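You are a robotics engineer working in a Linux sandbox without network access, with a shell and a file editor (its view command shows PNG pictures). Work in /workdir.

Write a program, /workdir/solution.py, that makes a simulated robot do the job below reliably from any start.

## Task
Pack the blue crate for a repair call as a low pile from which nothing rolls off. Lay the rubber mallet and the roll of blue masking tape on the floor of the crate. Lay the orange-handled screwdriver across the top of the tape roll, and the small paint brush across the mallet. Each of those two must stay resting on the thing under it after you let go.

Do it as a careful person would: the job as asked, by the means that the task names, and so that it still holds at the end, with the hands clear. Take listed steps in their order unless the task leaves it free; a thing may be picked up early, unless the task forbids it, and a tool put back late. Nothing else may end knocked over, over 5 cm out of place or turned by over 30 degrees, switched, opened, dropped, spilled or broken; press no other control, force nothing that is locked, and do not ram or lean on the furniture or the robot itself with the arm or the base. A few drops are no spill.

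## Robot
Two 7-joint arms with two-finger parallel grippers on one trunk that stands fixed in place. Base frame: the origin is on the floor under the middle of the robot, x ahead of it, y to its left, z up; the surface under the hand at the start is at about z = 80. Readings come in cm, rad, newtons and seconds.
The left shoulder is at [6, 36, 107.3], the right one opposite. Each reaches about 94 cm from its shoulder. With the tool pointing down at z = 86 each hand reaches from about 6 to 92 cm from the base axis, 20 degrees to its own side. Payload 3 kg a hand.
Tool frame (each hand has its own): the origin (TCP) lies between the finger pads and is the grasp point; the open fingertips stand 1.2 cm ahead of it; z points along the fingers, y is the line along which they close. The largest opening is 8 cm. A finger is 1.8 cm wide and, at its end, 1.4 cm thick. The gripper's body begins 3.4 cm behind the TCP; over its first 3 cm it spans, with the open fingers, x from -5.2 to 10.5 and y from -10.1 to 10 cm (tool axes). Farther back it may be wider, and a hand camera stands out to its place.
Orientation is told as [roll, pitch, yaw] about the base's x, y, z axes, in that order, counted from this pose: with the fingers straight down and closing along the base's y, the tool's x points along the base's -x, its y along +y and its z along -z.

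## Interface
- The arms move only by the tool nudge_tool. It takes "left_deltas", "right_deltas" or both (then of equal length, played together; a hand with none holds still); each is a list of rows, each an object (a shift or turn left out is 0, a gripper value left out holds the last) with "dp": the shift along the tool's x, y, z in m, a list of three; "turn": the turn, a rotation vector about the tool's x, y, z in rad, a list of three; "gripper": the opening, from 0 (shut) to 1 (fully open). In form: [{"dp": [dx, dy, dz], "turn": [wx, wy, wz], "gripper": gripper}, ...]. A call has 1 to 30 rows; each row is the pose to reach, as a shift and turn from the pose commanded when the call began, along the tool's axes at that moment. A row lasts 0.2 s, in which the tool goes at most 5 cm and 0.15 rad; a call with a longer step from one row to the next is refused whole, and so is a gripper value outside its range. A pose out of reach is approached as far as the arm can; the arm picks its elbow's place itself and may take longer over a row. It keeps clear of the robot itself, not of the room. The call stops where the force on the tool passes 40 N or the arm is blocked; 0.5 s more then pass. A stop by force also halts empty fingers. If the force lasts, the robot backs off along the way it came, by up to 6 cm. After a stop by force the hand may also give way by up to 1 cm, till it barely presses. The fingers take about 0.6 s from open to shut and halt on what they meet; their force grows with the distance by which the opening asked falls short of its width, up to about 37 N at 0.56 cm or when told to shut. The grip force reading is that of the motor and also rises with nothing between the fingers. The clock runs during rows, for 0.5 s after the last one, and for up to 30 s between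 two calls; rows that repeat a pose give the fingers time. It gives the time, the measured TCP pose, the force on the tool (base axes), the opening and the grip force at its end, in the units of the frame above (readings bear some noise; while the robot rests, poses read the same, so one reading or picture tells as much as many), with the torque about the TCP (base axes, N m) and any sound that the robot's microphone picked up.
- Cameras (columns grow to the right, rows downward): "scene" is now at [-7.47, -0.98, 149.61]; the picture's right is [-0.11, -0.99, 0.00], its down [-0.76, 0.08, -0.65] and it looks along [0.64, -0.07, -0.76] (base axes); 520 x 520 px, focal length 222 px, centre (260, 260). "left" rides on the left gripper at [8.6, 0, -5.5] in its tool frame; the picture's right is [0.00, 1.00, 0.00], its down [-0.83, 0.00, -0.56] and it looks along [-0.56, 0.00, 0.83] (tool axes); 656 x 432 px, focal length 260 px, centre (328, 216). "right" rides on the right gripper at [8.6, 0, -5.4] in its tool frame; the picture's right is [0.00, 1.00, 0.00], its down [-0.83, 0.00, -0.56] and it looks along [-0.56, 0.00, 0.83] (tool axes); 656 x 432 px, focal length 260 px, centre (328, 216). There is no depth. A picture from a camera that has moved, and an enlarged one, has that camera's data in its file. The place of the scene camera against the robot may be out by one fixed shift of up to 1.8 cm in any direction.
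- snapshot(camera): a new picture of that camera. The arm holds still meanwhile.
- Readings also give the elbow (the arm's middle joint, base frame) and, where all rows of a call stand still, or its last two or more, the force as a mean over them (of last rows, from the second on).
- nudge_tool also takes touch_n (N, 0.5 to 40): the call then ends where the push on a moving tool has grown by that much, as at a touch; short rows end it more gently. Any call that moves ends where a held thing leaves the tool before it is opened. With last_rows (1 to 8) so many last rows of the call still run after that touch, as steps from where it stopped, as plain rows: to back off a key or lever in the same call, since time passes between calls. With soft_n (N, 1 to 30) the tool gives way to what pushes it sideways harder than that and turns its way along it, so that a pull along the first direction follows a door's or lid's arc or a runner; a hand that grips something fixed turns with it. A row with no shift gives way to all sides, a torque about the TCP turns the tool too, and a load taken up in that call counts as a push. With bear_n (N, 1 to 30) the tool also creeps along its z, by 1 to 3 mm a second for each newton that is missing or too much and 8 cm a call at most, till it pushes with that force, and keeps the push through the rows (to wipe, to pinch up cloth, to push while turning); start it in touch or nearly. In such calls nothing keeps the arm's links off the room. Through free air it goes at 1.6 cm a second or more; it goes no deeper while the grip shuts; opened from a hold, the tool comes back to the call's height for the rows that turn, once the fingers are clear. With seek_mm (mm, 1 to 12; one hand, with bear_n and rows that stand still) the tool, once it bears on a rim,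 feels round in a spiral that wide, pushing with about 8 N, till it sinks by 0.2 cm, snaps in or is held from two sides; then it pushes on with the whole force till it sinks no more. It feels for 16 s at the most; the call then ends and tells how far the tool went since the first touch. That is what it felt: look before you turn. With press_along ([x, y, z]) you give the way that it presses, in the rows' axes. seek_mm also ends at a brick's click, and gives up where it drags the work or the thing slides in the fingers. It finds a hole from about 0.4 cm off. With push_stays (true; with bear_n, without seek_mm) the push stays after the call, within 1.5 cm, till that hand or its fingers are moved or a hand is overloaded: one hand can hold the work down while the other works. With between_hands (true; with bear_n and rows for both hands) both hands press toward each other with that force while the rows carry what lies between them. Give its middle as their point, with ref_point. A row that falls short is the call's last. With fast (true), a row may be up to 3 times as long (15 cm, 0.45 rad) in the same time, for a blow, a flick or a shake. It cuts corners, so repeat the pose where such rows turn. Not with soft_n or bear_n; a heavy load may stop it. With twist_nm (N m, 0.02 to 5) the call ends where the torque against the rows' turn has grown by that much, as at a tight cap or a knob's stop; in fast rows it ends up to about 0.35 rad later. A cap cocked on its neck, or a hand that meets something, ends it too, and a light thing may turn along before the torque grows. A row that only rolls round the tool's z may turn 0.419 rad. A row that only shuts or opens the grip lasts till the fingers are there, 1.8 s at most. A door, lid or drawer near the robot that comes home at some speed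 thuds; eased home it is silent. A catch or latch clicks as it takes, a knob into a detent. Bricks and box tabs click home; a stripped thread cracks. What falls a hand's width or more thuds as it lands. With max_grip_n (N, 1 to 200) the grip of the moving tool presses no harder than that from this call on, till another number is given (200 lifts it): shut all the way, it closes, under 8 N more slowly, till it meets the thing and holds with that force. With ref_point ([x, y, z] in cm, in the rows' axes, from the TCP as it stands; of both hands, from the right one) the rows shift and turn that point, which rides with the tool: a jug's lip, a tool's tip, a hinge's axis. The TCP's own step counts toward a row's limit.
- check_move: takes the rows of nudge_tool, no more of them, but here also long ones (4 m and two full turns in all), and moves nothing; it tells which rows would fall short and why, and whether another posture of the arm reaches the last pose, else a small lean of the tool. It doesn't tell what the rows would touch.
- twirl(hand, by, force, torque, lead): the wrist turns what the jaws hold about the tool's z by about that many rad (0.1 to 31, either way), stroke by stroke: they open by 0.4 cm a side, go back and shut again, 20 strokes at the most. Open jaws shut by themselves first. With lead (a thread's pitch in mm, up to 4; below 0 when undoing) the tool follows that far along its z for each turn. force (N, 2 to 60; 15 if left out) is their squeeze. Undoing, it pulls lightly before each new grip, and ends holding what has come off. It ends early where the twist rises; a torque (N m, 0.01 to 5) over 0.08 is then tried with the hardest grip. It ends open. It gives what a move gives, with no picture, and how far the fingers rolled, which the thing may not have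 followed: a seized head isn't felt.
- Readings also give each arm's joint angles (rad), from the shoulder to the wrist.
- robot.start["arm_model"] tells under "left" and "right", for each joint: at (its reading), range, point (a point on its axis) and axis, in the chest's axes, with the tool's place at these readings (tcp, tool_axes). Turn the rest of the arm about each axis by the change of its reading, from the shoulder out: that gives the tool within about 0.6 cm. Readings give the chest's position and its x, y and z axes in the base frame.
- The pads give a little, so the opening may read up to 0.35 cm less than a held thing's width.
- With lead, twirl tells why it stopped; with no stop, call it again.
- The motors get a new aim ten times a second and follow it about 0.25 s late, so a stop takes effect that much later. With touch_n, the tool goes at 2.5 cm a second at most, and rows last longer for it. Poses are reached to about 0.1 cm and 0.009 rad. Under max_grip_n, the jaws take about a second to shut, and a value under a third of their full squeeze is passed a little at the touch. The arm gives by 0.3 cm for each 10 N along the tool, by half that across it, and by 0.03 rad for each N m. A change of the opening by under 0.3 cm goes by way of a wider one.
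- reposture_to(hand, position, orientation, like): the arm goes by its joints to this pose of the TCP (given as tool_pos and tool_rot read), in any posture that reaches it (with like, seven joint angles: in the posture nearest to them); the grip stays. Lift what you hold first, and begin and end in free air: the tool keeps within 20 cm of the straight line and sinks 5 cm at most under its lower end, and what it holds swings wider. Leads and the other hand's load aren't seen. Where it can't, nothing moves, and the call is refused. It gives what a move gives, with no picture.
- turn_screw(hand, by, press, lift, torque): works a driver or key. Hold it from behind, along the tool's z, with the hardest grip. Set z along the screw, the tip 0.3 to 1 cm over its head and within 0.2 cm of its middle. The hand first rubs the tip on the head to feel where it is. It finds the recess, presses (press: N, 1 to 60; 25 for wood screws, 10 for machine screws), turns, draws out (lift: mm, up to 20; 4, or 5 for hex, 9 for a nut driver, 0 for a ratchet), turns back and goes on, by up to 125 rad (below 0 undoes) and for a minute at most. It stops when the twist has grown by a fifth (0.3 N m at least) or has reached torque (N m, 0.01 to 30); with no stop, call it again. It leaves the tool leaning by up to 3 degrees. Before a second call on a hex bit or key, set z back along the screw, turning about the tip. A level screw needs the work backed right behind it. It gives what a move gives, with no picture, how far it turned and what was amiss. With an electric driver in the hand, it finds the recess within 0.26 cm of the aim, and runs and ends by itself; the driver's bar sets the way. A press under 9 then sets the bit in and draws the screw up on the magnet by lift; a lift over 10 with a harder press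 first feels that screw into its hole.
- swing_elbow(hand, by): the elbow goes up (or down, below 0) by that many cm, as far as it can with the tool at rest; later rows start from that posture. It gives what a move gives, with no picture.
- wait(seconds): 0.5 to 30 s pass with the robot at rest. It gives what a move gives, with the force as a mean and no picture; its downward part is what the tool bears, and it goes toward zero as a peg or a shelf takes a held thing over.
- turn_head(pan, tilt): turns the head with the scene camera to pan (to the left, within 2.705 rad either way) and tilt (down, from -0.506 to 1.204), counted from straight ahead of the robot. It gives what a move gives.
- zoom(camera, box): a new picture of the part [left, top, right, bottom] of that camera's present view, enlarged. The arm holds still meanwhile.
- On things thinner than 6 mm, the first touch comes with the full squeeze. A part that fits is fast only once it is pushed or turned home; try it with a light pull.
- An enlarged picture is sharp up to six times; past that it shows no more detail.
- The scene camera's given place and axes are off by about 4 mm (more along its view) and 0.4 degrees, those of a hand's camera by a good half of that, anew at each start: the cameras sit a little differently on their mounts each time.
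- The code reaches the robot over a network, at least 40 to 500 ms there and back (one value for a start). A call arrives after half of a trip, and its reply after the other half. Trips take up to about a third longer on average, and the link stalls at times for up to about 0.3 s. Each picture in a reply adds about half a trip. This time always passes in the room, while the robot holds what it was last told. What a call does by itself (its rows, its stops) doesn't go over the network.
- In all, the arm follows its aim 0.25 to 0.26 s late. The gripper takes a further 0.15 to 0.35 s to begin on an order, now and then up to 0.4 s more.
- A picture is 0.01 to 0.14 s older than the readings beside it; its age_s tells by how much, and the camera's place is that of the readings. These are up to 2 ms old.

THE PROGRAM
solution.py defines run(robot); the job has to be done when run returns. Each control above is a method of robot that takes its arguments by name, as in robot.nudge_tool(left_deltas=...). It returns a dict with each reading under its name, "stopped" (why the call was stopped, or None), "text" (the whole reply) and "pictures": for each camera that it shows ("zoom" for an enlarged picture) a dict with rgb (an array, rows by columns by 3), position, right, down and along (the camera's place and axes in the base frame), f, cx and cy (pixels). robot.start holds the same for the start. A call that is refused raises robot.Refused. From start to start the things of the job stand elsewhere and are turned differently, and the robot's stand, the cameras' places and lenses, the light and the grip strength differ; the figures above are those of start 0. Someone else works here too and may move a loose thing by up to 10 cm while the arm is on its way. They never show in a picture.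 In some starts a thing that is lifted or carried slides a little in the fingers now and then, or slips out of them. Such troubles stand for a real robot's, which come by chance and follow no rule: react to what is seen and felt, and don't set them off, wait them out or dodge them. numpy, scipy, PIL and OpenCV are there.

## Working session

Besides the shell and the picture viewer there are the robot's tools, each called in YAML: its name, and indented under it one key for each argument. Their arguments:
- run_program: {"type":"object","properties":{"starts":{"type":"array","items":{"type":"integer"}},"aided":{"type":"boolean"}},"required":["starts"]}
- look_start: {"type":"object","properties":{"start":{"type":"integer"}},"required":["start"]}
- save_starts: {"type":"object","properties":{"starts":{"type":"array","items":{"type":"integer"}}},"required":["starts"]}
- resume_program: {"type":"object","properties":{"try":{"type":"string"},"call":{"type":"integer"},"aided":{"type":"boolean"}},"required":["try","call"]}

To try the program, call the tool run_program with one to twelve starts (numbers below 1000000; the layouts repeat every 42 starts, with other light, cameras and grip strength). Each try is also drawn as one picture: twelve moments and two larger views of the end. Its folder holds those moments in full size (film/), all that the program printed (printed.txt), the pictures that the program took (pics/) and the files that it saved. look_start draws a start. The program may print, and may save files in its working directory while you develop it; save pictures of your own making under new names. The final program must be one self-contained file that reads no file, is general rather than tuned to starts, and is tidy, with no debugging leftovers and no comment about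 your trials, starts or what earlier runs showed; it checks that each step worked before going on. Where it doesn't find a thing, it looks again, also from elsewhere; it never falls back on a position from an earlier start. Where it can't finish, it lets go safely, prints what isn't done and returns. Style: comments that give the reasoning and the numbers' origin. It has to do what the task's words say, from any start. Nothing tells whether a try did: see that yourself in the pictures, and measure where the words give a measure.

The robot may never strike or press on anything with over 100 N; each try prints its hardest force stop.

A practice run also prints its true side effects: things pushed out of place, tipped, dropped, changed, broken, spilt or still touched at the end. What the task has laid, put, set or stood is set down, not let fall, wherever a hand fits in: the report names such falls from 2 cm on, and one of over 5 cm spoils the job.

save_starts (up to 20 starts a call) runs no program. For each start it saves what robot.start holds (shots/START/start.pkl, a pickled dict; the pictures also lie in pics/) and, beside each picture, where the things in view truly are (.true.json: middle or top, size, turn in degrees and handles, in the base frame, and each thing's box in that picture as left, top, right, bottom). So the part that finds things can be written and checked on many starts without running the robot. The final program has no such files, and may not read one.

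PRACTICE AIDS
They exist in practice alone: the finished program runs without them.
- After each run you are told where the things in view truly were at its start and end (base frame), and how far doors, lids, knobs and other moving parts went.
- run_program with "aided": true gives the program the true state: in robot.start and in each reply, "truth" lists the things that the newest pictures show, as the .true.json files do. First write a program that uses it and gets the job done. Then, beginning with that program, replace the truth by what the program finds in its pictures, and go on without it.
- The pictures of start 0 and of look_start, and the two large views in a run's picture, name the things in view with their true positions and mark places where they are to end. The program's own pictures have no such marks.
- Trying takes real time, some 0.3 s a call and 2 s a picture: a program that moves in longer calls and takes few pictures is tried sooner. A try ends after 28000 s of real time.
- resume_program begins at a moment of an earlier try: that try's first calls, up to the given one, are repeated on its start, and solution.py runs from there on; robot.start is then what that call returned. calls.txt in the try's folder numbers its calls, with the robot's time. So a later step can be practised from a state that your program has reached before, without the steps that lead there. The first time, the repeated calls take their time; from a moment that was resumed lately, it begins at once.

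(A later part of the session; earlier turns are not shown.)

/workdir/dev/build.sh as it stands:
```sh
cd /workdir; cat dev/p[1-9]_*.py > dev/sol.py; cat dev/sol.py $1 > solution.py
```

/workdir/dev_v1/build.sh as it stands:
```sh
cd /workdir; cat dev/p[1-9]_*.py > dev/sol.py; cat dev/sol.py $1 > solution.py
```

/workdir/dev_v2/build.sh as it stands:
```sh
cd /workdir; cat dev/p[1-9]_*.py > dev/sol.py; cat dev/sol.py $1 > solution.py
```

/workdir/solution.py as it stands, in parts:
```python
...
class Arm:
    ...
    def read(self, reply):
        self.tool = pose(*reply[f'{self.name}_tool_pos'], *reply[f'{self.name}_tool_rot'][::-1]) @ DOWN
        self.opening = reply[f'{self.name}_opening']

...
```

```bash
cd /workdir/dev && cat p3_plan.py
```

```text
# ------------------------------------------------------------------------------------ planning

HOVER_Z = 99.5      # TCP height at which a held thing is clear of the rim
RELEASE = 1.6       # by so much the fingers open to let go
IMPOSSIBLE = 1000.0  # cost of what cannot be done; an easy move costs about 0 to 3
LONGEST_SPAN = 71.3  # shoulder to wrist; the stretched arm measures 71.9
LEAST_BEND = 0.17    # forearm to tool; with less the wrist nears its singular, straight pose
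TWIST_RANGE = (-3.648, 2.077)  # of the last joint

# The hand as balls (x, y, z, radius) in the tool's frame: body, side box, camera, last link, knob.
HAND = np.array([(x, y, z, 0) for x, z in ((-2.1, -3.5), (2.1, -3.5), (-2.6, -9), (2.6, -9)) for y in np.linspace(-9.8, 9.8, 7)]
                + [(x, y, -6, 0) for x in (-2.6, 2.6) for y in (-10.1, 10.1)]
                + [(x, y, z, 0) for x, z in ((-5.2, -4.9), (-5.2, -8.8), (8.7, -5.3), (10.6, -6.4), (9.5, -8.5)) for y in (-1.6, 1.6)]
                + [(6, 0, -8, 1.5), (0, 0, -14, 4.7), (0, 0, -20.7, 5.2), (0, -7.5, -13, 2), (0, 7.5, -13, 2)])


def finger_points(opening):
    """Corners of the fingers in the tool's frame, for each opening; the first eight are the tips."""
    fixed = np.r_[corners((-0.9, 0.9), (0, 1.4), (1.2,)), corners((-1.0, 1.0), (2.0,), (-1.0,))]
    points = np.r_[fixed[:4], fixed[:4] * [1, -1, 1], fixed[4:], fixed[4:] * [1, -1, 1]]
    sides = np.repeat([1, -1, 1, -1], [4, 4, 2, 2])[:, None] * [0, 0.5, 0]
    return points + np.asarray(opening)[..., None, None] * sides


def posture(side, tools):
    """The arm (side: 1 left, -1 right) at these tool poses, elbow up, from its link lengths.

    Returns shoulder-to-wrist span, the wrist's bend and twist, and balls that cover the forearm.
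    """
    shoulder = np.array([6.0, 36.0 * side, 107.3])
    across, along = tools[..., :3, 0], tools[..., :3, 2]
    flange = tools[..., :3, 3] - 20.7 * along
    forearm = unit(flange - shoulder)
    for _ in range(5):  # the wrist sits 8.8 cm beside the tool's axis, toward the forearm
        inward = unit(np.sum(forearm * along, -1, keepdims=True) * along - forearm)
        wrist = flange + 8.8 * inward
        span = np.linalg.norm(wrist - shoulder, axis=-1, keepdims=True)
        line = (wrist - shoulder) / span
        up = unit([0, 0, 1] - line[..., 2:] * line)
        drop = np.arccos(np.clip((span ** 2 + 39.28 ** 2 - 32.66 ** 2) / (2 * 39.28 * span), -1, 1)) + 0.211
        forearm = np.cos(drop) * line - np.sin(drop) * up
    bend = np.arcsin(np.clip(-np.sum(along * (np.sin(drop) * line + np.cos(drop) * up), -1), -1, 1))
    twist = side * np.arctan2(np.sum(np.cross(across, inward) * along, -1), np.sum(across * inward, -1))
    middle = np.mean(TWIST_RANGE)
    inner = side * np.cross(inward, along)  # the wrist's housing stands out to this side
    balls = np.stack([wrist - back * forearm + out * inner for back, out in ((0, 0), (0, 8), (9, 8), (18, 4), (28, 0))], -2)
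    return span[..., 0], bend, middle + wrap(twist - middle), balls, np.array([5.5, 5.3, 4.0, 5.5, 6.5])


def strain(value, least, easy):
    """A cost that is 0 from `easy` on, 1 at `least` and impossible beyond."""
    x = np.maximum(0, (easy - value) / (easy - least))
    return np.where(x > 1, IMPOSSIBLE * x, x * x)


def prism_distance(level, above):
    """Distance to an upright prism from the level distance to its outline and the height over its top."""
    return np.hypot(np.maximum(level, 0), np.maximum(above, 0)) + np.minimum(np.maximum(level, above), 0)


def bar_distance(points, bar):
    a, b, radius, _ = bar
    dx, dy = points[..., 0] - a[0], points[..., 1] - a[1]
    ux, uy = b[:2] - a[:2]
    t = np.clip((dx * ux + dy * uy) / (ux * ux + uy * uy + 1e-9), 0, 1)
    return np.hypot(dx - t * ux, dy - t * uy) - radius


def bars_at(bars, where):
    """A thing's bars in the base frame."""
    out = []
    for a, b, radius, top in bars:
        a, b = apply(where, [(*a, 0), (*b, 0)])
        out.append((a, b, radius, max(a[2], b[2]) + top))
    return out


def hover_over(tools):
    out = tools.copy()
    out[..., 2, 3] = np.maximum(out[..., 2, 3], HOVER_Z)
    return out


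def cheapest(costs, *arrays):
    """Along the second axis: the least cost and what belongs to it in each array."""
    at = np.arange(len(costs)), costs.argmin(1)
    return [a[at] for a in (costs, *arrays)]


class Grasps:
    """The ways to hold a thing: the tool's pose in its frame, the width gripped, and a cost."""

    def __init__(self, thing):
        hold, pitch, roll = combos(np.arange(len(thing.holds)), np.linspace(-0.84, 0.84, 15), thing.rolls)
        x, y, z, yaw, self.width, cost = np.array(thing.holds, float)[hold].T
        # Most things lie a little aslant; taking that out lets a plain grasp be upright.
        self.tool = pose(x, y, z, pitch=-thing.pitch) @ pose(yaw=yaw, pitch=pitch, roll=roll) @ DOWN
        self.firm = ~np.isnan(cost)
        self.cost = np.where(self.firm, cost, 2.0) + 3 * pitch ** 2 + 12 * roll ** 2


class Room:
    """What is known of table, pile, crate and things, and what it costs to work among them."""

    def __init__(self):
        self.things = self.mallet, self.tape, self.screwdriver, self.brush = Mallet(), Tape(), Screwdriver(), Brush()
        self.screwdriver.support, self.brush.support = self.tape, self.mallet
        self.grasps = {thing: Grasps(thing) for thing in self.things}
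        self.crate = None
        self.near = self.right = self.left = self.pile_end = None
        self.pile_front = np.inf
        self.failures = []  # tool poses at which something went wrong

    def in_crate(self, points):
        return (np.abs(apply(inverse(self.crate), points)[..., :2]) < RIM_INNER).all(-1)

    def holds(self, thing):
        return thing.pose is not None and self.in_crate(thing.pose[None, :3, 3])[0]

    def surface(self, where):
        return np.where(self.in_crate(where[..., None, :3, 3])[..., 0], FLOOR_Z, TABLE_Z)

    def lies_flat(self, thing, where):
        return where[2, 3] < self.surface(where) + thing.height + 1.0 and tilt_of(where) < 0.17

    def rest(self, thing, where):
        """How the thing would rest at this place and heading: with its centre of mass as low as the
        surface and the things that lie flat there allow."""
        surface = self.surface(where)
        flat = thing.lying(*where[:2, 3], yaw_of(where), surface)
        points, ground = apply(flat, thing.balls), np.zeros(len(thing.balls))
        for other in self.things:
            if other is not thing and other.pose is not None and self.lies_flat(other, other.pose):
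                for bar in bars_at(other.bars, other.pose):
                    ground = np.maximum(ground, (bar_distance(points, bar) < -0.3) * (bar[3] - 0.3 - surface))
        slopes = np.linspace(-0.6, 0.6, 25)
        lifts = (ground + np.outer(slopes, thing.balls[:, 0] - thing.balance)).max(1)
        k = np.argmin(lifts + 1.5 * np.abs(slopes))  # within 1.5 cm of balance it is taken to lie level
        return raised(flat, lifts[k]) @ pose(thing.balance, pitch=slopes[k]) @ pose(-thing.balance)

    def wall_distance(self, points, inside):
        """Distance to the crate for points (N, M, 3) that belong inside or outside it (N)."""
        uv = np.abs(apply(inverse(self.crate), points)[..., :2])
        outer = prism_distance(uv[..., 0] - 20.0, uv[..., 1] - 15.0)
        level = np.where(inside[..., None], (RIM_INNER - uv).min(-1), outer)
        return prism_distance(level, points[..., 2] - RIM_Z)

    def pile_distance(self, points):
        return prism_distance(self.pile_front - points[..., 0], self.pile_end - points[..., 1])

    def others(self, thing):
        """Bars of all that is in the way of work on this thing: its support is not, but for its bulk."""
        return [bar for other in self.things if other is not thing and other.pose is not None
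                for bar in bars_at(other.bars[:other.bulky] if other is thing.support and self.holds(other) else other.bars, other.pose)]

    def hand_cost(self, side, tools, opening, bars, slack=0.0):
        """Cost of coming straight down to these tool poses: reach, wrist limits and clearance.

        With a slack of 1 the limits keep almost no margin for error.
        """
        span, bend, twist, balls, radii = posture(side, tools)
        high_span, high_bend, high_twist = posture(side, hover_over(tools))[:3]
        twist_left = np.minimum(np.minimum(twist, high_twist) - TWIST_RANGE[0], TWIST_RANGE[1] - np.maximum(twist, high_twist))
        cost = (strain(-np.maximum(span, high_span), -LONGEST_SPAN - 0.45 * slack, -69.0)
                + strain(np.minimum(bend, high_bend), LEAST_BEND - 0.05 * slack, 0.45)
                + strain(twist_left, 0.2 - 0.1 * slack, 0.6))
        for failure in self.failures:  # so that the next try differs
            cost += 4.0 * ((gap(tools, failure) < 1.5) & (angle_between(tools, failure) < 0.2))
        some = cost < IMPOSSIBLE  # clearance is dear to compute
        tools, opening = tools[some], np.broadcast_to(opening, some.shape)[some]
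        points = np.concatenate([balls[some], apply(tools, HAND[:, :3]), apply(tools, finger_points(opening))], -2)
        radii = np.r_[radii, HAND[:, 3], np.zeros(12)]
        free = np.minimum(self.wall_distance(points, self.in_crate(tools[:, :3, 3])), self.pile_distance(points))
        free[:, :-12] = np.minimum(free[:, :-12], points[:, :-12, 2] - self.surface(tools)[:, None])
        for bar in bars:  # loose things are seen from close by and give way, so they may come nearer
            free = np.minimum(free, prism_distance(bar_distance(points, bar), points[..., 2] - bar[3]) + 0.4)
        cost[some] += 3 * strain((free - radii).min(-1), 0.8 - 0.6 * slack, 2.5)
        return cost

    def free_space(self, thing, poses, bars, thin=0.0):
        """Level clearance of the thing at these poses from crate, pile, the bars and the table's edge.

        Its parts with a radius under `thin` are left out.
        """
        points = apply(poses, thing.balls)
        inside = self.in_crate(poses[..., None, :3, 3])[..., 0]
        free = np.minimum(self.wall_distance(points, inside), self.pile_distance(points))
        for bar in bars:
            free = np.minimum(free, bar_distance(points, bar))
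        x, y = points[..., 0], points[..., 1]
        edge = np.minimum(x - self.near, np.minimum(y - self.right, self.left - y))
        free = np.where(inside[..., None], free, np.minimum(free, edge + 1.0))
        return (free - thing.radii)[..., thing.radii > thin].min(-1)

    def picks(self, side, thing, where, which):
        """The best pick for each chosen grasp (and pose of the thing, if there are several).

        Returns cost, tool pose, opening, and the thing's pose once the fingers have shut.
        """
        grasps = self.grasps[thing]
        width = grasps.width[which, None, None]
        frames = (where[..., None, :, :] @ thing.same)[..., None, :, :]
        tools = frames @ grasps.tool[which, None, None]
        # Beside a wall the open hand may come down off centre; shutting then draws the thing over.
        aside = np.array([0.0, -1.0, 1.0])
        draw = (aside * (3.3 - width / 2))[..., None] * tools[..., :3, 1]
        tools, frames = (shifted(np.broadcast_to(f, draw.shape[:3] + (4, 4)), draw) for f in (tools, frames))
        opening = np.broadcast_to(np.where(aside == 0, np.minimum(width + 2.6, 8.0), 8.0), draw.shape[:3])
        # A leaning hand is drawn back until its lowest fingertip clears the surface.
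        lowest = apply(tools, finger_points(opening)[..., :8, :])[..., 2].min(-1)
        back = np.maximum(0, self.surface(tools) + 0.25 - lowest) / -tools[..., 2, 2]
        tools = shifted(tools, -back[..., None] * tools[..., :3, 2])
        bars = self.others(thing) + (bars_at(thing.bars[:thing.bulky], where) if where.ndim == 2 else [])
        cost = np.empty(draw.shape[:3])
        for firm in (True, False):  # a hold for dragging may be on the bulk itself
            rows = grasps.firm[which] == firm
            cost[rows] = self.hand_cost(side, tools[rows], opening[rows], bars if firm else self.others(thing))
        cost += 3 * strain(-back, -0.7, 0.0) + 3 * np.abs(aside) + 2 * tilt_of(tools) ** 2
        return cheapest(*(a.reshape(len(a), -1, *a.shape[3:]) for a in (cost, tools, opening, frames)))

    def places(self, side, thing, goals, goal_costs, held, width, slack=0.0, now=None):
        """The best set-down for each hold (the tool in the thing's frame): cost, tool pose, thing's pose.

        `now` is a tool pose to stay near.
        """
        frames = goals[:, None] @ thing.same
        tools = frames @ held[:, None, None]
        cost = self.hand_cost(side, tools, np.reshape(width + RELEASE, (-1, 1, 1)), self.others(thing), slack)
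        cost += goal_costs[:, None] + 2 * tilt_of(tools) ** 2
        if thing is self.screwdriver:  # leaning sideways, a fingertip would come down before the handle
            cost += strain(-np.abs(tools[..., 2, 1]), -0.1, 0.0)
        if now is not None:
            cost += 3 * angle_between(tools, now) + 0.3 * gap(tools, now)
        return cheapest(*(a.reshape(len(a), -1, *a.shape[3:]) for a in (cost, tools, np.broadcast_to(frames, tools.shape))))

    def spots(self, spacing, margin):
        """Points on the table and the crate's floor, up to `margin` from the table's edge, short of the pile."""
        x, y = combos(np.arange(self.near + margin, self.pile_front + 8, spacing),
                      np.arange(self.right + margin, self.left - margin, spacing))
        points = np.c_[x, y, 0 * x]
        points[:, 2] = np.where(self.in_crate(points), FLOOR_Z, TABLE_Z)
        return points[self.pile_distance(points) > 0]

    def stops(self, thing):
        """Free poses in which the thing could be put down for a while."""
        spots = self.spots(4.0, 3.0)
        index, turn = combos(np.arange(len(spots)), np.arange(1 if thing is self.tape else 12) * np.pi / 6)
        x, y, z = spots[index].T
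        stops = thing.lying(x, y, yaw_of(thing.pose) + turn, z)
        bars = [bar for other in self.things if other is not thing and other.pose is not None for bar in bars_at(other.bars, other.pose)]
        return stops[self.free_space(thing, stops, bars) > 2.5]

    def free_path(self, side, start, end, load):
        """Tool poses from start to end, above the rim and off the pile, for the hand and its load (balls)."""
        turns = Rotation.from_matrix((np.array([start, end]) @ DOWN)[:, :3, :3])
        headings = 2 * np.arctan2(*turns.as_quat()[:, 2:].T)
        leans = (Rotation.from_rotvec(np.outer(-headings, (0, 0, 1))) * turns).as_rotvec()
        # Turn the way round that keeps the last joint within its range.
        shoulder = np.array([6.0, 36.0 * side])
        bearings = [np.arctan2(*(tool[:2, 3] - shoulder)[::-1]) for tool in (start, end)]
        turn = side * np.diff(posture(side, np.array([start, end]))[2])[0] + bearings[1] - bearings[0]
        turn += wrap(headings[1] - headings[0] - turn)
        share = np.linspace(0, 1, int(max(gap(start, end) / 3, abs(turn) / 0.1)) + 2)
        position = start[:3, 3] + np.outer(share, end[:3, 3] - start[:3, 3])
        lean = leans[0] + np.outer(share, leans[1] - leans[0])
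        balls = np.r_[HAND, np.c_[finger_points(8.0), np.zeros(12)], load]
        for _ in range(40):
            tools = pose(*position.T, headings[0] + share * turn)
            tools[:, :3, :3] = tools[:, :3, :3] @ Rotation.from_rotvec(lean).as_matrix()
            tools = tools @ DOWN
            span, bend = posture(side, tools)[:2]
            points = apply(tools, balls[:, :3])
            position[:, 2] += np.maximum(0, RIM_Z + 3.0 - (points[..., 2] - balls[:, 3]).min(1))
            position[:, 0] -= np.maximum(0, (points[..., 0] + balls[:, 3]).max(1) + 3.0 - self.pile_front)
            position[:, :2] -= unit(position[:, :2] - shoulder) * np.maximum(0, span - LONGEST_SPAN)[:, None]
            lean *= 1 - 0.5 * np.clip(LEAST_BEND + 0.03 - bend, 0, 0.2)[:, None]
        return tools


def floor_plan(room, mirror):
    """Where mallet and tape go. The mallet lies 21 degrees off the long walls, head near one end, and
    the tape in the corner left free: that keeps about 2 cm round all four things and the hand."""
    u, v = mirror
    yaw = np.arctan2(v * np.sin(0.37), -u * np.cos(0.37))
    return (room.crate @ room.mallet.lying(-0.4 * u, -4.0 * v, yaw, 0.0),
            room.crate @ room.tape.lying(8.0 * u, 2.5 * v, 0.0, 0.0))


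BRUSH_RISE = 1.38  # from the shaft's axis to that of the brush on it


def brush_goals(mallet):
    """The brush square across the shaft, either way round, and a cost that favours the mallet's middle."""
    x, yaw = combos(np.arange(-1.0, 5.1, 1.0), (-np.pi / 2, np.pi / 2))
    return mallet @ pose(x, 0, BRUSH_RISE, yaw) @ pose(-Brush.balance), 0.08 * x ** 2


def screwdriver_goals(tape):
    """The screwdriver over the tape's middle in any direction. With that middle under x = -3 its handle
    beds in the near side of the ring and its shaft on the far side, tip 4 degrees down."""
    yaw = np.arange(48) * np.pi / 24
    return pose(*tape[:2, 3], FLOOR_Z + 2.5 + 1.15, yaw, 0.07) @ pose(3.0), np.zeros(len(yaw))


def goals_for(room, thing, mallet, tape):
    """Poses in which the thing may end, and their costs, with mallet and tape at these poses."""
    if thing.support is None:
        return (mallet if thing is room.mallet else tape)[None], np.zeros(1)
    mallet_bars, tape_bars = bars_at(room.mallet.bars, mallet), bars_at(room.tape.bars, tape)
    goals, costs = brush_goals(mallet)
    bars = tape_bars + mallet_bars[:room.mallet.bulky]
    if thing is room.brush and room.holds(room.screwdriver):
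        bars += bars_at(room.screwdriver.bars, room.screwdriver.pose)
    costs = costs + 4 * strain(room.free_space(room.brush, goals, bars), 0.3, 2.0)
    if thing is room.screwdriver:  # it must leave room for the brush
        brushes = np.argsort(costs)[:4]
        bars = mallet_bars + [bar for k in brushes for bar in bars_at(room.brush.bars, goals[k])]
        goals, costs = screwdriver_goals(tape)
        costs = costs + 4 * strain(room.free_space(thing, goals, bars), 0.3, 2.0)
    keep = costs <= max(costs.min(), IMPOSSIBLE - 1)
    return goals[keep], costs[keep]


# A carry ends in the crate or, with a stop, somewhere from where that can be done. A stroke has no grasp.
Carry = namedtuple('Carry', 'cost side tool opening gripped width firm stop')
Stroke = namedtuple('Stroke', 'cost side start end')
SIDES = (1, -1)


def plan_carry(room, thing, goals, goal_costs):
    """The cheapest way to take the thing straight to one of the goals, and the cost of placing alone."""
    grasps = room.grasps[thing]
    firm = np.flatnonzero(grasps.firm)
    plans, placing = [], np.inf
    for side in SIDES:
        pick, tools, openings, frames = room.picks(side, thing, thing.pose, firm)
        place = room.places(side, thing, goals, goal_costs, grasps.tool[firm], grasps.width[firm])[0] + grasps.cost[firm]
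        k = np.argmin(pick + place)
        plans.append(Carry(pick[k] + place[k], side, tools[k], openings[k], frames[k], grasps.width[firm[k]], True, None))
        placing = min(placing, place.min())
    return min(plans, key=lambda plan: plan.cost), placing


def plan_stopover(room, thing, goals, goal_costs):
    """The cheapest way to lift or drag the thing to where either arm can take it on, or None."""
    grasps = room.grasps[thing]
    firm = np.flatnonzero(grasps.firm)
    stops = room.stops(thing)
    onward = np.full(len(stops), np.inf)
    for side in SIDES:
        place = room.places(side, thing, goals, goal_costs, grasps.tool[firm], grasps.width[firm])[0] + grasps.cost[firm]
        for k in np.argsort(place)[:3]:
            if place[k] < IMPOSSIBLE and len(stops):
                onward = np.minimum(onward, place[k] + room.picks(side, thing, stops, np.full(len(stops), firm[k]))[0])
    turns = np.abs(wrap(yaw_of(stops) - yaw_of(thing.pose)))
    onward = 2 * onward + 0.04 * gap(stops, thing.pose) + 0.4 * turns  # doubled, as a stop is for making it easy
    stops, turns, onward = (a[onward < IMPOSSIBLE] for a in (stops, turns, onward))
    plans, others = [], room.others(thing)
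    for side in SIDES if len(stops) else ():
        pick, tools, openings, frames = room.picks(side, thing, thing.pose, np.arange(len(grasps.cost)))
        pick += grasps.cost
        order = np.argsort(pick)[:np.sum(pick < IMPOSSIBLE)]
        for k in (*order[grasps.firm[order]][:12], *order[~grasps.firm[order]][:8]):
            held = inverse(frames[k]) @ tools[k]
            carry = Carry(pick[k], side, tools[k], openings[k], frames[k], grasps.width[k], grasps.firm[k], None)
            if grasps.firm[k]:
                cost, _, stop = room.places(side, thing, stops, onward, held[None], grasps.width[k])
                plans.append(carry._replace(cost=pick[k] + cost[0], stop=stop[0]))
                continue
            # A drag needs a free straight way, for the thing and for the hand.
            ends = stops @ inverse(thing.lying(*thing.pose[:2, 3], yaw_of(thing.pose), room.surface(thing.pose))) @ frames[k]
            cost = onward + room.hand_cost(side, ends @ held, openings[k], others) + strain(-turns, -0.6, 0.0)
            for j in np.argsort(cost)[:8]:
                way = blend(frames[k], ends[j], np.linspace(0, 1, 12))
                if cost[j] < IMPOSSIBLE and is_free(room, thing, way, others) and room.hand_cost(side, way @ held, grasps.width[k], others).max() < IMPOSSIBLE:
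                    plans.append(carry._replace(cost=pick[k] + cost[j], stop=ends[j]))
                    break
    return min(plans, key=lambda plan: plan.cost, default=None)


def is_free(room, thing, way, bars, thin=0.0):
    """Whether the thing can slide through these poses: never tighter than 1 cm, or than at first."""
    free = room.free_space(thing, way, bars, thin)
    return free.min() > min(1.0, free[0] - 0.2)


def plan_stroke(room, thing):
    """A stroke of the shut fingertips that brings the thing nearer or off a wall, or None."""
    def awkwardness(poses):  # an upright hand reaches 80 cm and is 10 cm wide to each side
        points = apply(poses, [(thing.holds[0][0], 0, 0)])
        reach = np.hypot(points[..., 0, 0] - 6.0, np.abs(points[..., 0, 1]) - 36.0)
        wall = room.wall_distance(points, room.in_crate(points)[..., 0])[..., 0]
        return np.maximum(0, reach - 76.0) + 0.6 * np.maximum(0, 13.0 - wall)

    # The screwdriver's rubber sticks to the table, so it is rolled instead, by a quarter turn onto its
    # next flat; if its thin shaft meets something it just swings round.
    rolling = thing is room.screwdriver
    bearing, length = (combos(yaw_of(thing.pose) + np.array([-0.5, 0.5]) * np.pi, (3.8,)) if rolling
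                       else combos(np.arange(16) * np.pi / 8, (3.0, 6.0)))
    shifts = np.c_[np.cos(bearing), np.sin(bearing), 0 * bearing] * length[:, None]
    ways = np.array([blend(thing.pose, shifted(thing.pose, shift), np.linspace(0, 1, 5)) for shift in shifts])
    gains = awkwardness(thing.pose) - awkwardness(ways[:, -1])
    useful = [k for k in np.argsort(-gains) if gains[k] > 0.4 and is_free(room, thing, ways[k], [], thin=0.5)]
    # The hand may lean any way, and straighten up as it goes.
    yaw, toward, lean, ease = combos(np.arange(8) * np.pi / 4, np.arange(16) * np.pi / 8, np.linspace(0, 0.84, 8), (1.0, 0.7))
    hands = [pose(yaw=toward, pitch=-angle) @ pose(yaw=yaw - toward) @ DOWN for angle in (lean, lean * ease)]
    for hand in hands:  # put the fingertips' lowest point at the origin
        tip = np.c_[np.clip(-hand[:, 2, :2] / 0.2, -1, 1) * [0.9, 1.4], np.full(len(hand), 1.2)]
        hand[:, :3, 3] = -np.einsum('nij,nj->ni', hand[:, :3, :3], tip)
    side = 1 if thing.pose[1, 3] > 0 else -1
    plans, others, surface = [], room.others(thing), room.surface(thing.pose)
    for k in useful[:10]:
        way = unit(shifts[k])
        price = 0.7 * (gains.max() - gains[k]) + 6.0 * (not is_free(room, thing, ways[k], others))  # loose things give way
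        # Fingertips on the table behind the thing rake it along surely; on top of it they need friction.
        across = np.cross(thing.pose[:3, 0], way)[2] ** 2 > 0.45 or thing is room.tape
        starts = ((3.4, True, 0.0), (0.9, False, 2.0), (0.2, False, 3.0))[1 if rolling else 0 if across else 2:]
        for spot, (behind, low, extra) in itertools.product(apply(thing.pose, thing.spots), starts):
            if thing is room.tape and (spot - thing.pose[:3, 3]) @ way < 4.4:
                continue
            start = np.r_[(spot - behind * way)[:2], surface + 0.4 if low else spot[2] - 0.3]
            tools = shifted(hands[0], start), shifted(hands[1], start + shifts[k] + behind * way / 2)
            cost = sum(room.hand_cost(side, tool, 0.0, others, slack=0.8) for tool in tools) + 2 * lean ** 2 + (1 - ease)
            j = np.argmin(cost)
            plans.append(Stroke(cost[j] + extra + price, side, tools[0][j], tools[1][j]))
    return min(plans, key=lambda plan: plan.cost, default=None)


def plan_move(room, thing, goals, goal_costs):
    """What to do next for this thing: the plain carry if it is easy, else the cheapest of all ways."""
    direct = plan_carry(room, thing, goals, goal_costs)[0]
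    if direct.cost < 9.0:
        return direct
    options = [(direct.cost, direct)]
    for planner, surcharge in ((lambda: plan_stopover(room, thing, goals, goal_costs), 3.0), (lambda: plan_stroke(room, thing), 12.0)):
        if min(cost for cost, _ in options) > surcharge + 3.0:
            plan = planner()
            options += [(plan.cost + surcharge, plan)] if plan else []
    cost, plan = min(options, key=lambda option: option[0])
    return plan if cost < IMPOSSIBLE else None


def best_mirror(room):
    """Of the floor plan's four mirror images, the one that is easiest to fill."""
    found = [thing.pose for thing in room.things]
    totals = {}
    for mirror in itertools.product((-1, 1), repeat=2):
        floor = floor_plan(room, mirror)
        totals[mirror] = 0.0
        for thing in room.things:
            goals, costs = goals_for(room, thing, *floor)
            direct, placing = plan_carry(room, thing, goals, costs)
            totals[mirror] += min(direct.cost, 8.0 + placing) + placing
            thing.pose = goals[np.argmin(costs)]
        for thing, where in zip(room.things, found):
            thing.pose = where
    return min(totals, key=totals.get)
```

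```bash
cd /workdir/dev && sed -n 1,290p p4_job.py
```

```text
# -------------------------------------------------------------------------------------- moving

class Arm:
    """One arm with its hand and camera."""

    def __init__(self, robot, side):
        self.robot, self.side = robot, side
        self.name = 'left' if side == 1 else 'right'
        self.thing = None  # what it holds,
        self.held = None   # the tool's pose in that thing's frame,
        self.width = 0.0   # and how wide the thing is there
        self.read(robot.start)

    def read(self, reply):
        self.tool = pose(*reply[f'{self.name}_tool_pos'], *reply[f'{self.name}_tool_rot'][::-1]) @ DOWN
        self.opening = reply[f'{self.name}_opening']

    def play(self, rows, **options):
        reply = self.robot.nudge_tool(**{f'{self.name}_deltas': rows}, **options)
        self.read(reply)
        return reply['stopped']

    def follow(self, path, step=3.0, **options):
        """Go through the poses in rows of at most `step` cm; returns why the arm stopped early, or None."""
        poses, last = [], self.tool
        for goal in path:
            count = max(np.linalg.norm(goal[:3, 3] - last[:3, 3]) / step, angle_between(goal, last) / min(0.12, 0.04 * step + 0.02))
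            if count > 0.5 or goal is path[-1] or len(path) == 1:
                poses += list(blend(last, goal, np.linspace(0, 1, int(count) + 2)[1:]))
                last = goal
        for first in range(0, len(poses), 30):
            if np.linalg.norm(poses[first][:3, 3] - self.tool[:3, 3]) > 4.9 or angle_between(poses[first], self.tool) > 0.148:
                return 'fell short'
            rows = [{'dp': (move[:3, 3] / 100).tolist(), 'turn': Rotation.from_matrix(move[:3, :3]).as_rotvec().tolist()}
                    for move in inverse(self.tool) @ np.array(poses[first:first + 30])]
            stopped = self.play(rows, **options)
            if stopped:
                return stopped
        return None

    def feel(self, goal, touch_n=4.0, step=0.5):
        """Go straight to the goal, slowly, unless something is touched; returns whether it was."""
        return bool(self.follow([goal], step, touch_n=touch_n))

    def grip(self, opening):
        self.play([{'gripper': float(np.clip(opening / 8.0, 0, 1))}])

    def holding(self):
        return abs(self.opening - self.width) < min(0.5 + 0.1 * self.width, 0.55 * self.width)

    def let_go(self):
        self.grip(self.opening + RELEASE)
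        self.thing = None

    def look(self):
        return View(self.robot.snapshot(camera=self.name)['pictures'][self.name], self.tool, self.opening)


# ----------------------------------------------------------------------------------------- job

# How far a fit may stray from its first guess: along, then about, the thing's x, y and z.
LYING = (3.0, 3.0, 0.12, 0.02, 0.04, 0.4)
LOOSE = (3.0, 3.0, 0.8, 0.15, 0.3, 0.4)
RESTING = (3.0, 3.0, 0.2, 0.08, 0.3, 0.4)
TRIES = 14  # moves for one thing before it is given up


class Setback(Exception):
    """A step did not work; the job looks again and plans anew."""


class Unfinished(Exception):
    """The job cannot be done."""


class Job:
    def __init__(self, robot):
        self.robot = robot
        self.arms = {side: Arm(robot, side) for side in SIDES}
        self.room = Room()
        self.mirror = None
        self.balance_point = Brush.balance
        self.laid = set()  # things last set down at their goal, not dropped there
        self.tries = dict.fromkeys(self.room.things, 0)
        self.layings = dict.fromkeys(self.room.things, 0)

    # ---- getting about

    def travel(self, arm, goal, exactly=True):
        """Go through free air to the goal, or else to the nearest pose to it that is safe."""
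        if arm.tool[2, 3] < HOVER_Z - 1.0:
            self.rise(arm)
        load = np.zeros((0, 4)) if arm.thing is None else np.c_[apply(inverse(arm.held), arm.thing.balls), arm.thing.radii]
        path = list(self.room.free_path(arm.side, arm.tool, goal, load)) + ([goal] if exactly else [])
        stopped = arm.follow(path, 4.0 if arm.thing is None else 3.0)
        self.check_hold(arm)
        if stopped:
            raise Setback(f'the {arm.name} arm was stopped on its way')

    def rise(self, arm):
        """Straight up: gently while among the things, and no further if the hand catches on something."""
        clear = raised(arm.tool, 3.0)
        caught = arm.feel(clear, 12.0) or arm.follow([hover_over(clear)], 1.5)
        self.check_hold(arm)
        if caught:
            raise Setback(f'the {arm.name} hand caught on something as it rose')

    def park(self, arm):
        """Beside the table, clear of the other arm's work."""
        spot = pose(36.0, 58.0 * arm.side, 114.0) @ DOWN
        if gap(arm.tool, spot) > 2.0:
            self.travel(arm, spot)

    def take_arm(self, side):
        self.park(self.arms[-side])
        return self.arms[side]

    def check_hold(self, arm):
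        if arm.thing is not None and not arm.holding():
            thing, arm.thing = arm.thing, None
            thing.pose = None
            raise Setback(f'the {thing.name} slipped out of the fingers')

    # ---- seeing

    def survey(self):
        """Look at the table from high over its left, right and middle; find its edges, crate and things."""
        views = []
        for side, y in ((1, 30.0), (-1, -46.0)):
            arm = self.arms[side]
            arm.grip(8.0)
            self.travel(arm, pose(54.0, y, 118.0) @ DOWN)
            views.append(arm.look())
        room = self.room
        room.near, room.right, room.left, room.pile_front, room.pile_end = measure_table(*views)
        arm = self.take_arm(-1)
        middle = (room.near + room.pile_front) / 2 - 2.0, (room.right + room.left) / 2
        self.travel(arm, pose(middle[0] - 15.0, middle[1], 126.0) @ DOWN, exactly=False)
        views.append(arm.look())
        room.crate = fit_crate(views, pose(*middle, FLOOR_Z), np.radians(np.arange(0, 180, 1.5)), 26.0, 0.4)[0]
        self.see_crate(views)
        for thing in room.things:
            fits = [fit for view in views for fit in self.search([self.unexplained(view, thing)], thing)]
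            self.accept(thing, fits)

    def see_crate(self, views):
        room = self.room
        room.crate = fit_crate(views, room.crate, np.radians(np.arange(-2.0, 2.1, 0.5)), 1.6, 0.1, loyalty=0.015)[0]

    def recheck_crate(self, view):
        """From high over it: follow the crate if it has been moved, and what it holds with it."""
        room, before = self.room, self.room.crate
        still = fit_crate([view], before, np.radians([-1.5, 0, 1.5]), 1.2, 0.4)[1]
        moved, score = fit_crate([view], before, np.radians(np.arange(-36, 37, 1.5)), 12.0, 0.4)
        if score > max(1.5 * still, 0.25):
            inside = [thing for thing in room.things if room.holds(thing)]
            room.crate = moved
            for thing in inside:
                thing.pose = moved @ inverse(before) @ thing.pose
        self.see_crate([view])

    def unexplained(self, view, thing):
        """The view without the other things, parts of which could pass for this one. The tape's thin ring cannot."""
        room = self.room
        return without(view, [other for other in room.things if other not in (thing, room.tape) and other.pose is not None])

    def fit_near(self, views, thing, about):
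        """The best fit close to this pose. On top of another thing it may have tipped."""
        if self.room.lies_flat(thing, about):
            flat = thing.lying(*about[:2, 3], yaw_of(about), self.room.surface(about))
            return refine(views, thing, flat, flat, LYING)
        x, y, yaw, pitch = combos(np.arange(-1.5, 1.6, 0.5), np.arange(-1.0, 1.1, 0.5), (-0.12, 0, 0.12),
                                  np.arange(-0.45, 0.46, 0.15))
        guesses = likeliest(views, thing, about @ pose(x, y, 0, yaw, pitch), 2, about)
        return max((refine(views, thing, guess, about, RESTING) for guess in guesses), key=merit)

    def search(self, views, thing, near=None):
        """Fits for the thing anywhere in the last view, or within 18 cm of the pose `near`."""
        view, spots, fits = views[-1], self.room.spots(0.5, -3.0), []
        if near is not None:
            spots = spots[np.linalg.norm(spots[:, :2] - apply(near, [(thing.key, 0, 0)])[:, :2], axis=1) < 18.0]
        poses = lying_at(view, thing, spots)
        for guess in likeliest([view], thing, poses, 3) if len(poses) else ():
            fit = refine([view], thing, guess, guess, LYING)
            # If it lies on something it is nearer the camera, on the same line of sight.
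            sight, rest = view.eye - fit.pose[:3, 3], self.room.rest(thing, fit.pose)
            rest = self.room.rest(thing, shifted(fit.pose, sight * (rest[2, 3] - fit.pose[2, 3]) / sight[2]))
            if len(views) > 1 or not self.room.lies_flat(thing, rest):
                fit = self.fit_near(views, thing, rest)
            fits.append(fit)
        return [fit for fit in fits if fit.share > 0.5 / len(views)]

    def accept(self, thing, fits, least=0.42):
        """Take the best fit as the thing's pose if it is good; in full view true things score 0.5 and more."""
        best = max(fits, key=merit, default=None)
        good = best is not None and best.quality > 0.45 and merit(best) > least
        if good:
            thing.pose = best.pose
        return good

    def track(self, views, thing):
        """Find the thing near where it is thought to be; returns False if the views show that it is gone."""
        views = [self.unexplained(view, thing) for view in views]
        best = self.fit_near(views, thing, thing.pose)
        if best.share < (0.35 if best.quality > 0.62 else 0.15):  # too little is in view to know better
            return True
        if best.quality < 0.62:
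            # It may have been moved, or lean against something; either must fit clearly better.
            moved = [fit for fit in self.search(views, thing, thing.pose) if merit(fit) > max(merit(best) + 0.05, 0.42)]
            best = max([best] + moved, key=merit)
            aslant = refine(views, thing, best.pose, best.pose, LOOSE)
            sunk = aslant.pose[2, 3] < self.room.rest(thing, aslant.pose)[2, 3] - 0.7
            best = aslant if aslant.quality > best.quality + 0.12 and not sunk else best
        return self.accept(thing, [best], 0.28)

    def look_down(self, arm, where, turn=0.0):
        """A picture of this place, with the camera toward the shoulder unless turned. From z = 112
        the middle of the free view lies 7 cm past the hand."""
        bearing = np.arctan2(where[1, 3] - 36.0 * arm.side, where[0, 3] - 6.0)
        self.travel(arm, pose(*where[:2, 3], 112.0, bearing + turn) @ pose(-7.0) @ DOWN, exactly=False)
        return arm.look()

    def find(self, thing):
        """Look for a lost thing: first over the crate, then from all over the table."""
        room = self.room
        xs, ys = combos((room.near + 14.0, room.near + 36.0), np.linspace(room.right + 10.0, room.left - 10.0, 4))
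        places = [room.crate] + sorted(pose(xs, ys), key=lambda p: min(gap(p, arm.tool) for arm in self.arms.values()))
        fits = []
        for turn in (0.0, -1.5):
            for place in places:
                arm = self.take_arm(1 if place[1, 3] > 5.0 else -1)
                arm.grip(8.0)
                view = self.unexplained(self.look_down(arm, place, turn * arm.side), thing)
                found = self.search([view], thing)
                fits += found + [refine([view], thing, fit.pose, fit.pose, LOOSE) for fit in found if fit.quality < 0.6]
                if max(map(merit, fits), default=0) > 0.6:
                    break
            if self.accept(thing, fits):
                return
        raise Unfinished(f'the {thing.name} is nowhere to be seen')

    def see_held(self, arm, view):
        """Measure how the thing sits in the fingers, where it may have slid or swung."""
        thing, last = arm.thing, arm.tool @ inverse(arm.held)
        sideways = np.linalg.norm(np.cross(unit(view.eye - arm.tool[:3, 3]), last[:3, 0]))
        slide = thing.slide * np.clip((sideways - 0.3) / 0.2, 0.1, 1.0)  # seen end-on, a slide does not show
        x, pitch = combos(np.linspace(-2, 2, 13) * slide, np.arange(-0.6, 0.61, 0.1))
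        swings = last @ pose(*arm.held[:3, 3]) @ pose(x, pitch=pitch) @ pose(*-arm.held[:3, 3])
        guess = likeliest([view], thing, swings, 1, last)[0]
        spread = (slide, 0.3, 0.15, 0.04, 0.2, 0.04)  # between flat pads it can only slide and swing
        stayed, slid = (refine([view], thing, p, p, spread, apply(inverse(p), [arm.tool[:3, 3]])[0]) for p in (last, guess))
        fit = slid if slid.quality > stayed.quality + 0.15 else stayed
        thing.pose = fit.pose if fit.quality > 0.4 else last
        arm.held = inverse(thing.pose) @ arm.tool

    # ---- handling

    def failure(self, tool, reason):
        """A setback that is put down to this tool pose."""
        self.room.failures.append(tool)
        return Setback(reason)

    def come_down(self, arm, thing, tool, opening):
        """Bring the hand to 5 cm over a tool pose planned for the thing, looking on the way.

        Returns the small level move that the looks call for.
        """
        planned = thing.pose
        self.travel(arm, hover_over(tool))
        arm.grip(opening)
        for close in (False, True):
            view = arm.look()
            if not self.track([view], thing):
                thing.pose = None
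                raise Setback(f'the {thing.name} is not where it was')
            change = thing.moved_from(planned)
            if gap(thing.pose, planned) > 2.0 or abs(yaw_of(change)) > 0.15 or abs(thing.pose[2, 3] - planned[2, 3]) > 0.8:
                raise Setback(f'the {thing.name} lies elsewhere now')
            if not close:
                self.see_crate([view])
            if self.room.hand_cost(arm.side, (change @ tool)[None], opening, self.room.others(thing), slack=1.0)[0] >= IMPOSSIBLE:
                raise self.failure(tool, f'there is less room for the hand at the {thing.name} than it seemed')
            if not close and (arm.follow([change @ hover_over(tool)]) or arm.feel(raised(change @ tool, 5.0))):
                raise self.failure(tool, f'the hand touched something over the {thing.name}')
        return change

    def pick(self, arm, thing, plan):
        change = self.come_down(arm, thing, plan.tool, plan.opening)
        tool = change @ plan.tool
        if arm.feel(raised(tool, 3.5)) or arm.feel(tool, 3.0, 0.35):
```

```bash
cd /workdir/dev && sed -n 291,560p p4_job.py
```

```text
            if arm.tool[2, 3] > tool[2, 3] + 3.0:
                raise self.failure(tool, f'the hand touched something on its way down to the {thing.name}')
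            arm.follow([raised(arm.tool, 0.2)])  # the fingertips met what it lies on
        arm.grip(0.0)
        arm.width = plan.width
        if not arm.holding():
            arm.grip(plan.opening)
            raise self.failure(tool, f'the fingers missed the {thing.name}')
        self.laid.discard(thing)
        higher = max(0.0, arm.tool[2, 3] - tool[2, 3] - 0.5)  # than it seemed, since it was caught all the same
        arm.thing, arm.width, arm.held = thing, arm.opening, inverse(raised(change @ plan.gripped, higher)) @ arm.tool

    def aim(self, arm, goals, costs, now=None):
        """The tool's and the held thing's pose at the best of the goals."""
        cost, tool, goal = self.room.places(arm.side, arm.thing, goals, costs, arm.held[None], arm.width, 0.7, now)
        if cost[0] >= IMPOSSIBLE:
            raise Setback(f'the {arm.thing.name} cannot be put there as it is held')
        return tool[0], goal[0]

    def put(self, arm, goals_now, final):
        """Carry the held thing to the best of the goals, lower it until it bears, and let go."""
        thing, room = arm.thing, self.room
        support = thing.support if final else None
        self.rise(arm)
        tool, goal = self.aim(arm, *goals_now())
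        if final:  # from here most of the rim is in view
            self.travel(arm, raised(hover_over(tool), 11.0), exactly=False)
            view = arm.look()
            self.recheck_crate(view)
            self.see_held(arm, view)
            tool, goal = self.aim(arm, *goals_now(), tool)
        for _ in range(3):
            self.travel(arm, hover_over(tool))
            view = arm.look()
            self.see_held(arm, view)
            self.see_below(view, support)
            tool, goal = self.aim(arm, *goals_now(), arm.tool)
            if gap(tool, arm.tool) < 2.0 and angle_between(tool, arm.tool) < 0.12:
                break
        else:
            raise Setback(f'the {thing.name} does not stay still in the fingers')
        if arm.follow([hover_over(tool)]) or arm.feel(raised(tool, 2.5)):
            self.check_hold(arm)
            raise self.failure(tool, f'the {thing.name} or the hand touched something on the way down')
        view = arm.look()
        self.see_held(arm, view)
        goal = self.see_below(view, support) @ goal
        self.touch_down(arm, goal)
        thing.pose = arm.tool @ inverse(arm.held)
        if support is room.mallet:
            self.balance(arm)
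        arm.let_go()
        thing.pose = pose(*thing.pose[:3, 3], yaw_of(thing.pose), pitch_of(thing.pose))

    def see_below(self, view, support):
        """Look at the support past the held thing; returns the small move by which it was off."""
        if support is None:
            return np.eye(4)
        before = support.pose
        fit = refine([self.unexplained(view, support)], support, before, before, (0.5, 0.5, 0.05, 0.01, 0.01, 0.03))
        if fit.quality < 0.25 and fit.share > 0.4:
            support.pose = None
            raise Setback(f'the {support.name} is not where it was laid')
        support.pose = fit.pose
        return support.moved_from(before)

    def touch_down(self, arm, goal):
        """Lower the held thing onto its goal, in rows so short that it meets it with a few newtons."""
        thing, tool = arm.thing, goal @ arm.held
        early = arm.feel(raised(tool, 1.2)) and arm.tool[2, 3] > tool[2, 3] + 1.5
        touched = not early and arm.feel(raised(tool, -1.5), thing.touch_n, 0.06 * thing.touch_n)
        self.check_hold(arm)
        if not touched:
            raise self.failure(tool, f'the {thing.name} did not come down where it should')

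    def balance(self, arm):
        """With the brush touching the shaft both are at one depth, so the camera's own error cancels:
        measure where the shaft crosses under it, and slide it until that is its centre of mass."""
        brush, mallet = arm.thing, self.room.mallet
        for _ in range(4):
            view = arm.look()
            self.see_below(view, mallet)
            height = apply(mallet.pose, [(crossing(brush.pose, mallet.pose)[1], 0, BRUSH_RISE)])[0, 2]
            guess = raised(brush.pose, height - brush.pose[2, 3])
            brush.pose = refine([view], brush, guess, guess, (0.5, 0.3, 0.03, 0.03, 0.1, 0.04)).pose
            error = self.balance_point - crossing(brush.pose, mallet.pose)[0]
            if abs(error) < 0.08:
                return
            shift = -np.clip(error, -1.0, 1.0) * brush.pose[:3, 0] * [1, 1, 0]
            arm.follow([shifted(arm.tool, shift)])
            brush.pose = shifted(brush.pose, shift)

    def drag(self, arm, stop):
        """Slide the held thing over the surface to the stop, or until it meets something, and let go."""
        thing = arm.thing
        arm.feel(raised(stop @ arm.held, 0.1), 12.0)
        thing.pose = arm.tool @ inverse(arm.held)
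        arm.let_go()

    def stroke(self, arm, thing, plan):
        change = self.come_down(arm, thing, plan.start, 0.0)
        start, end = change @ plan.start, change @ plan.end
        if arm.feel(raised(start, 3.0)):
            raise self.failure(start, f'the hand touched something over the {thing.name}')
        pressing = arm.feel(raised(start, -0.2), 2.0, 0.2)
        end[2, 3] += arm.tool[2, 3] - start[2, 3]
        if pressing:
            arm.follow([end], 0.35, bear_n=thing.stroke_n, press_along=(-arm.tool[2, :3]).tolist())
        else:
            arm.feel(end, 15.0, 0.4)
        thing.pose = shifted(thing.pose, 0.6 * (end - start)[:3, 3] * [1, 1, 0])

    def look_back(self, arm, thing):
        """Rise from the thing just left, and see how it lies."""
        self.rise(arm)
        arm.grip(8.0)
        views = [arm.look()]
        if self.room.holds(thing):  # a second view, from the side, shows heights and slopes
            views.append(self.look_down(arm, thing.pose))
            self.recheck_crate(views[-1])
        elif tilt_of(arm.tool) > 0.3:  # a leaning hand looks past it
            views = [self.look_down(arm, thing.pose)]
        if not self.track(views, thing):
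            thing.pose = None

    # ---- the whole

    def goals(self, thing):
        room = self.room
        floor = floor_plan(room, self.mirror)
        return goals_for(room, thing, *(floor if thing.support is None else (room.mallet.pose, room.tape.pose)))

    def in_place(self, thing):
        room, where = self.room, thing.pose
        if thing not in self.laid or not room.holds(thing) or thing.support and not room.holds(thing.support):
            return False
        if thing.support and where[2, 3] < FLOOR_Z + 2.2:
            return False
        if thing is room.screwdriver:
            # It stays with the tape's middle under x = -5.2 to -1.5; from 0.33 rad on its tip is on the floor.
            x, y, _ = apply(inverse(pose(*where[:3, 3], yaw_of(where))), [room.tape.pose[:3, 3]])[0]
            return -6.0 < x < -0.7 and abs(y) < 2.0 and -0.12 < pitch_of(where) < 0.28
        if thing is room.brush:  # from 0.4 rad on an end rests on the floor
            on_brush, on_mallet = crossing(where, room.mallet.pose)
            level = abs(pitch_of(where)) < 0.3 or self.layings[thing] >= 4
            return abs(on_brush - thing.balance) < 2.0 and -6.0 < on_mallet < 8.0 and level
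        # Far off its plan it would leave too little room for the rest, unless its load is on it already.
        later = self.laid.intersection(room.things[room.things.index(thing) + 1:])
        points = apply(where, thing.balls)
        astray = np.linalg.norm(apply(thing.moved_from(self.goals(thing)[0][0]), points) - points, axis=1).max()
        good_enough = any(other.support is thing for other in later) or self.layings[thing] >= 3
        return room.lies_flat(thing, where) and (astray < (3.5 if later else 2.0) or good_enough)

    def advance(self, thing):
        """One move toward this thing's place."""
        for lost in (thing, *self.room.things):
            if lost.pose is None:
                self.find(lost)
        if self.mirror is None or thing is self.room.mallet and not self.layings[thing]:
            self.mirror = best_mirror(self.room)
        if self.in_place(thing) or thing.support is not None and not self.in_place(thing.support):
            return
        plan = plan_move(self.room, thing, *self.goals(thing))
        if plan is None:
            name, thing.pose = thing.name, None
            raise Setback(f'the {name} lies where neither hand can get at it')
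        arm = self.take_arm(plan.side)
        before = thing.pose
        if isinstance(plan, Stroke):
            self.stroke(arm, thing, plan)
        else:
            self.pick(arm, thing, plan)
            if plan.stop is None:
                self.put(arm, lambda: self.goals(thing), final=True)
                self.laid.add(thing)
                self.layings[thing] += 1
            elif plan.firm:
                self.put(arm, lambda: (plan.stop[None], np.zeros(1)), final=False)
            else:
                self.drag(arm, plan.stop)
        self.look_back(arm, thing)
        if isinstance(plan, Stroke) and thing.pose is not None and gap(thing.pose, before) < 0.7:
            raise self.failure(plan.start, f'the {thing.name} did not follow the stroke')
        if thing is self.room.brush and self.room.holds(thing) and abs(pitch_of(thing.pose)) > 0.3:
            self.balance_point += 0.2 * np.sign(pitch_of(thing.pose))  # next time, the shaft goes toward the end that sank

    def free_hands(self):
        """After a setback: put what is held down on a free spot, and rise."""
        for arm in self.arms.values():
            if arm.thing is not None:
                thing = arm.thing
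                thing.pose = arm.tool @ inverse(arm.held)
                stops = self.room.stops(thing)
                costs = 0.05 * gap(stops, arm.tool) + 3.0 * (self.room.surface(stops) > TABLE_Z)
                self.put(arm, lambda: (stops, costs), final=False)
                self.look_back(arm, thing)
            elif arm.tool[2, 3] < HOVER_Z - 1.0:
                self.rise(arm)

    def inspect(self):
        """A last look at the whole pile, from two sides."""
        arm = self.take_arm(-1)
        views = [self.look_down(arm, self.room.crate, turn) for turn in (1.2, 0.0)]
        self.recheck_crate(views[-1])
        for thing in self.room.things:
            if not self.track(views, thing):
                thing.pose = None

    def undone(self):
        return [thing for thing in self.room.things if not self.in_place(thing)]

    def pack(self):
        self.survey()
        while True:
            thing = self.room.mallet if self.mirror is None else (self.undone() or [self.room.brush])[0]
            self.tries[thing] += 1
            if self.tries[thing] > TRIES:
                raise Unfinished(f'too many setbacks with the {thing.name}')
            try:
                self.free_hands()
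                self.advance(thing)
                if not self.undone():
                    self.inspect()
                    if not self.undone():
                        return
            except Setback as setback:
                print(f'Trying again: {setback}.')

    def leave(self):
        """Set down whatever is still held, and take both hands clear."""
        for arm in self.arms.values():
            try:
                if arm.thing is not None:
                    arm.feel(raised(arm.tool, TABLE_Z - arm.tool[2, 3]))
                    arm.let_go()
                self.park(arm)
            except (Setback, self.robot.Refused) as reason:
                print(f'The {arm.name} arm stays where it is: {reason}.')


def crossing(brush, mallet):
    """Where the two long axes cross, seen from above: as x of the brush and as x of the mallet."""
    return np.linalg.lstsq(np.c_[brush[:2, 0], -mallet[:2, 0]], mallet[:2, 3] - brush[:2, 3], rcond=None)[0]


def run(robot):
    job = Job(robot)
    try:
        job.pack()
        print('Packed: mallet and tape on the floor of the crate, screwdriver on the tape, brush on the mallet.')
    except (Unfinished, Setback, robot.Refused) as reason:
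        left = job.room.things if job.mirror is None else job.undone()
        print(f"Not finished: {reason}. Not in place: {', '.join(thing.name for thing in left)}.")
    job.leave()
```

```bash
cd /workdir && bash dev/build.sh dev/hook.py && python -c "import ast;ast.parse(open('solution.py').read())" && nproc
```

```text
2
```

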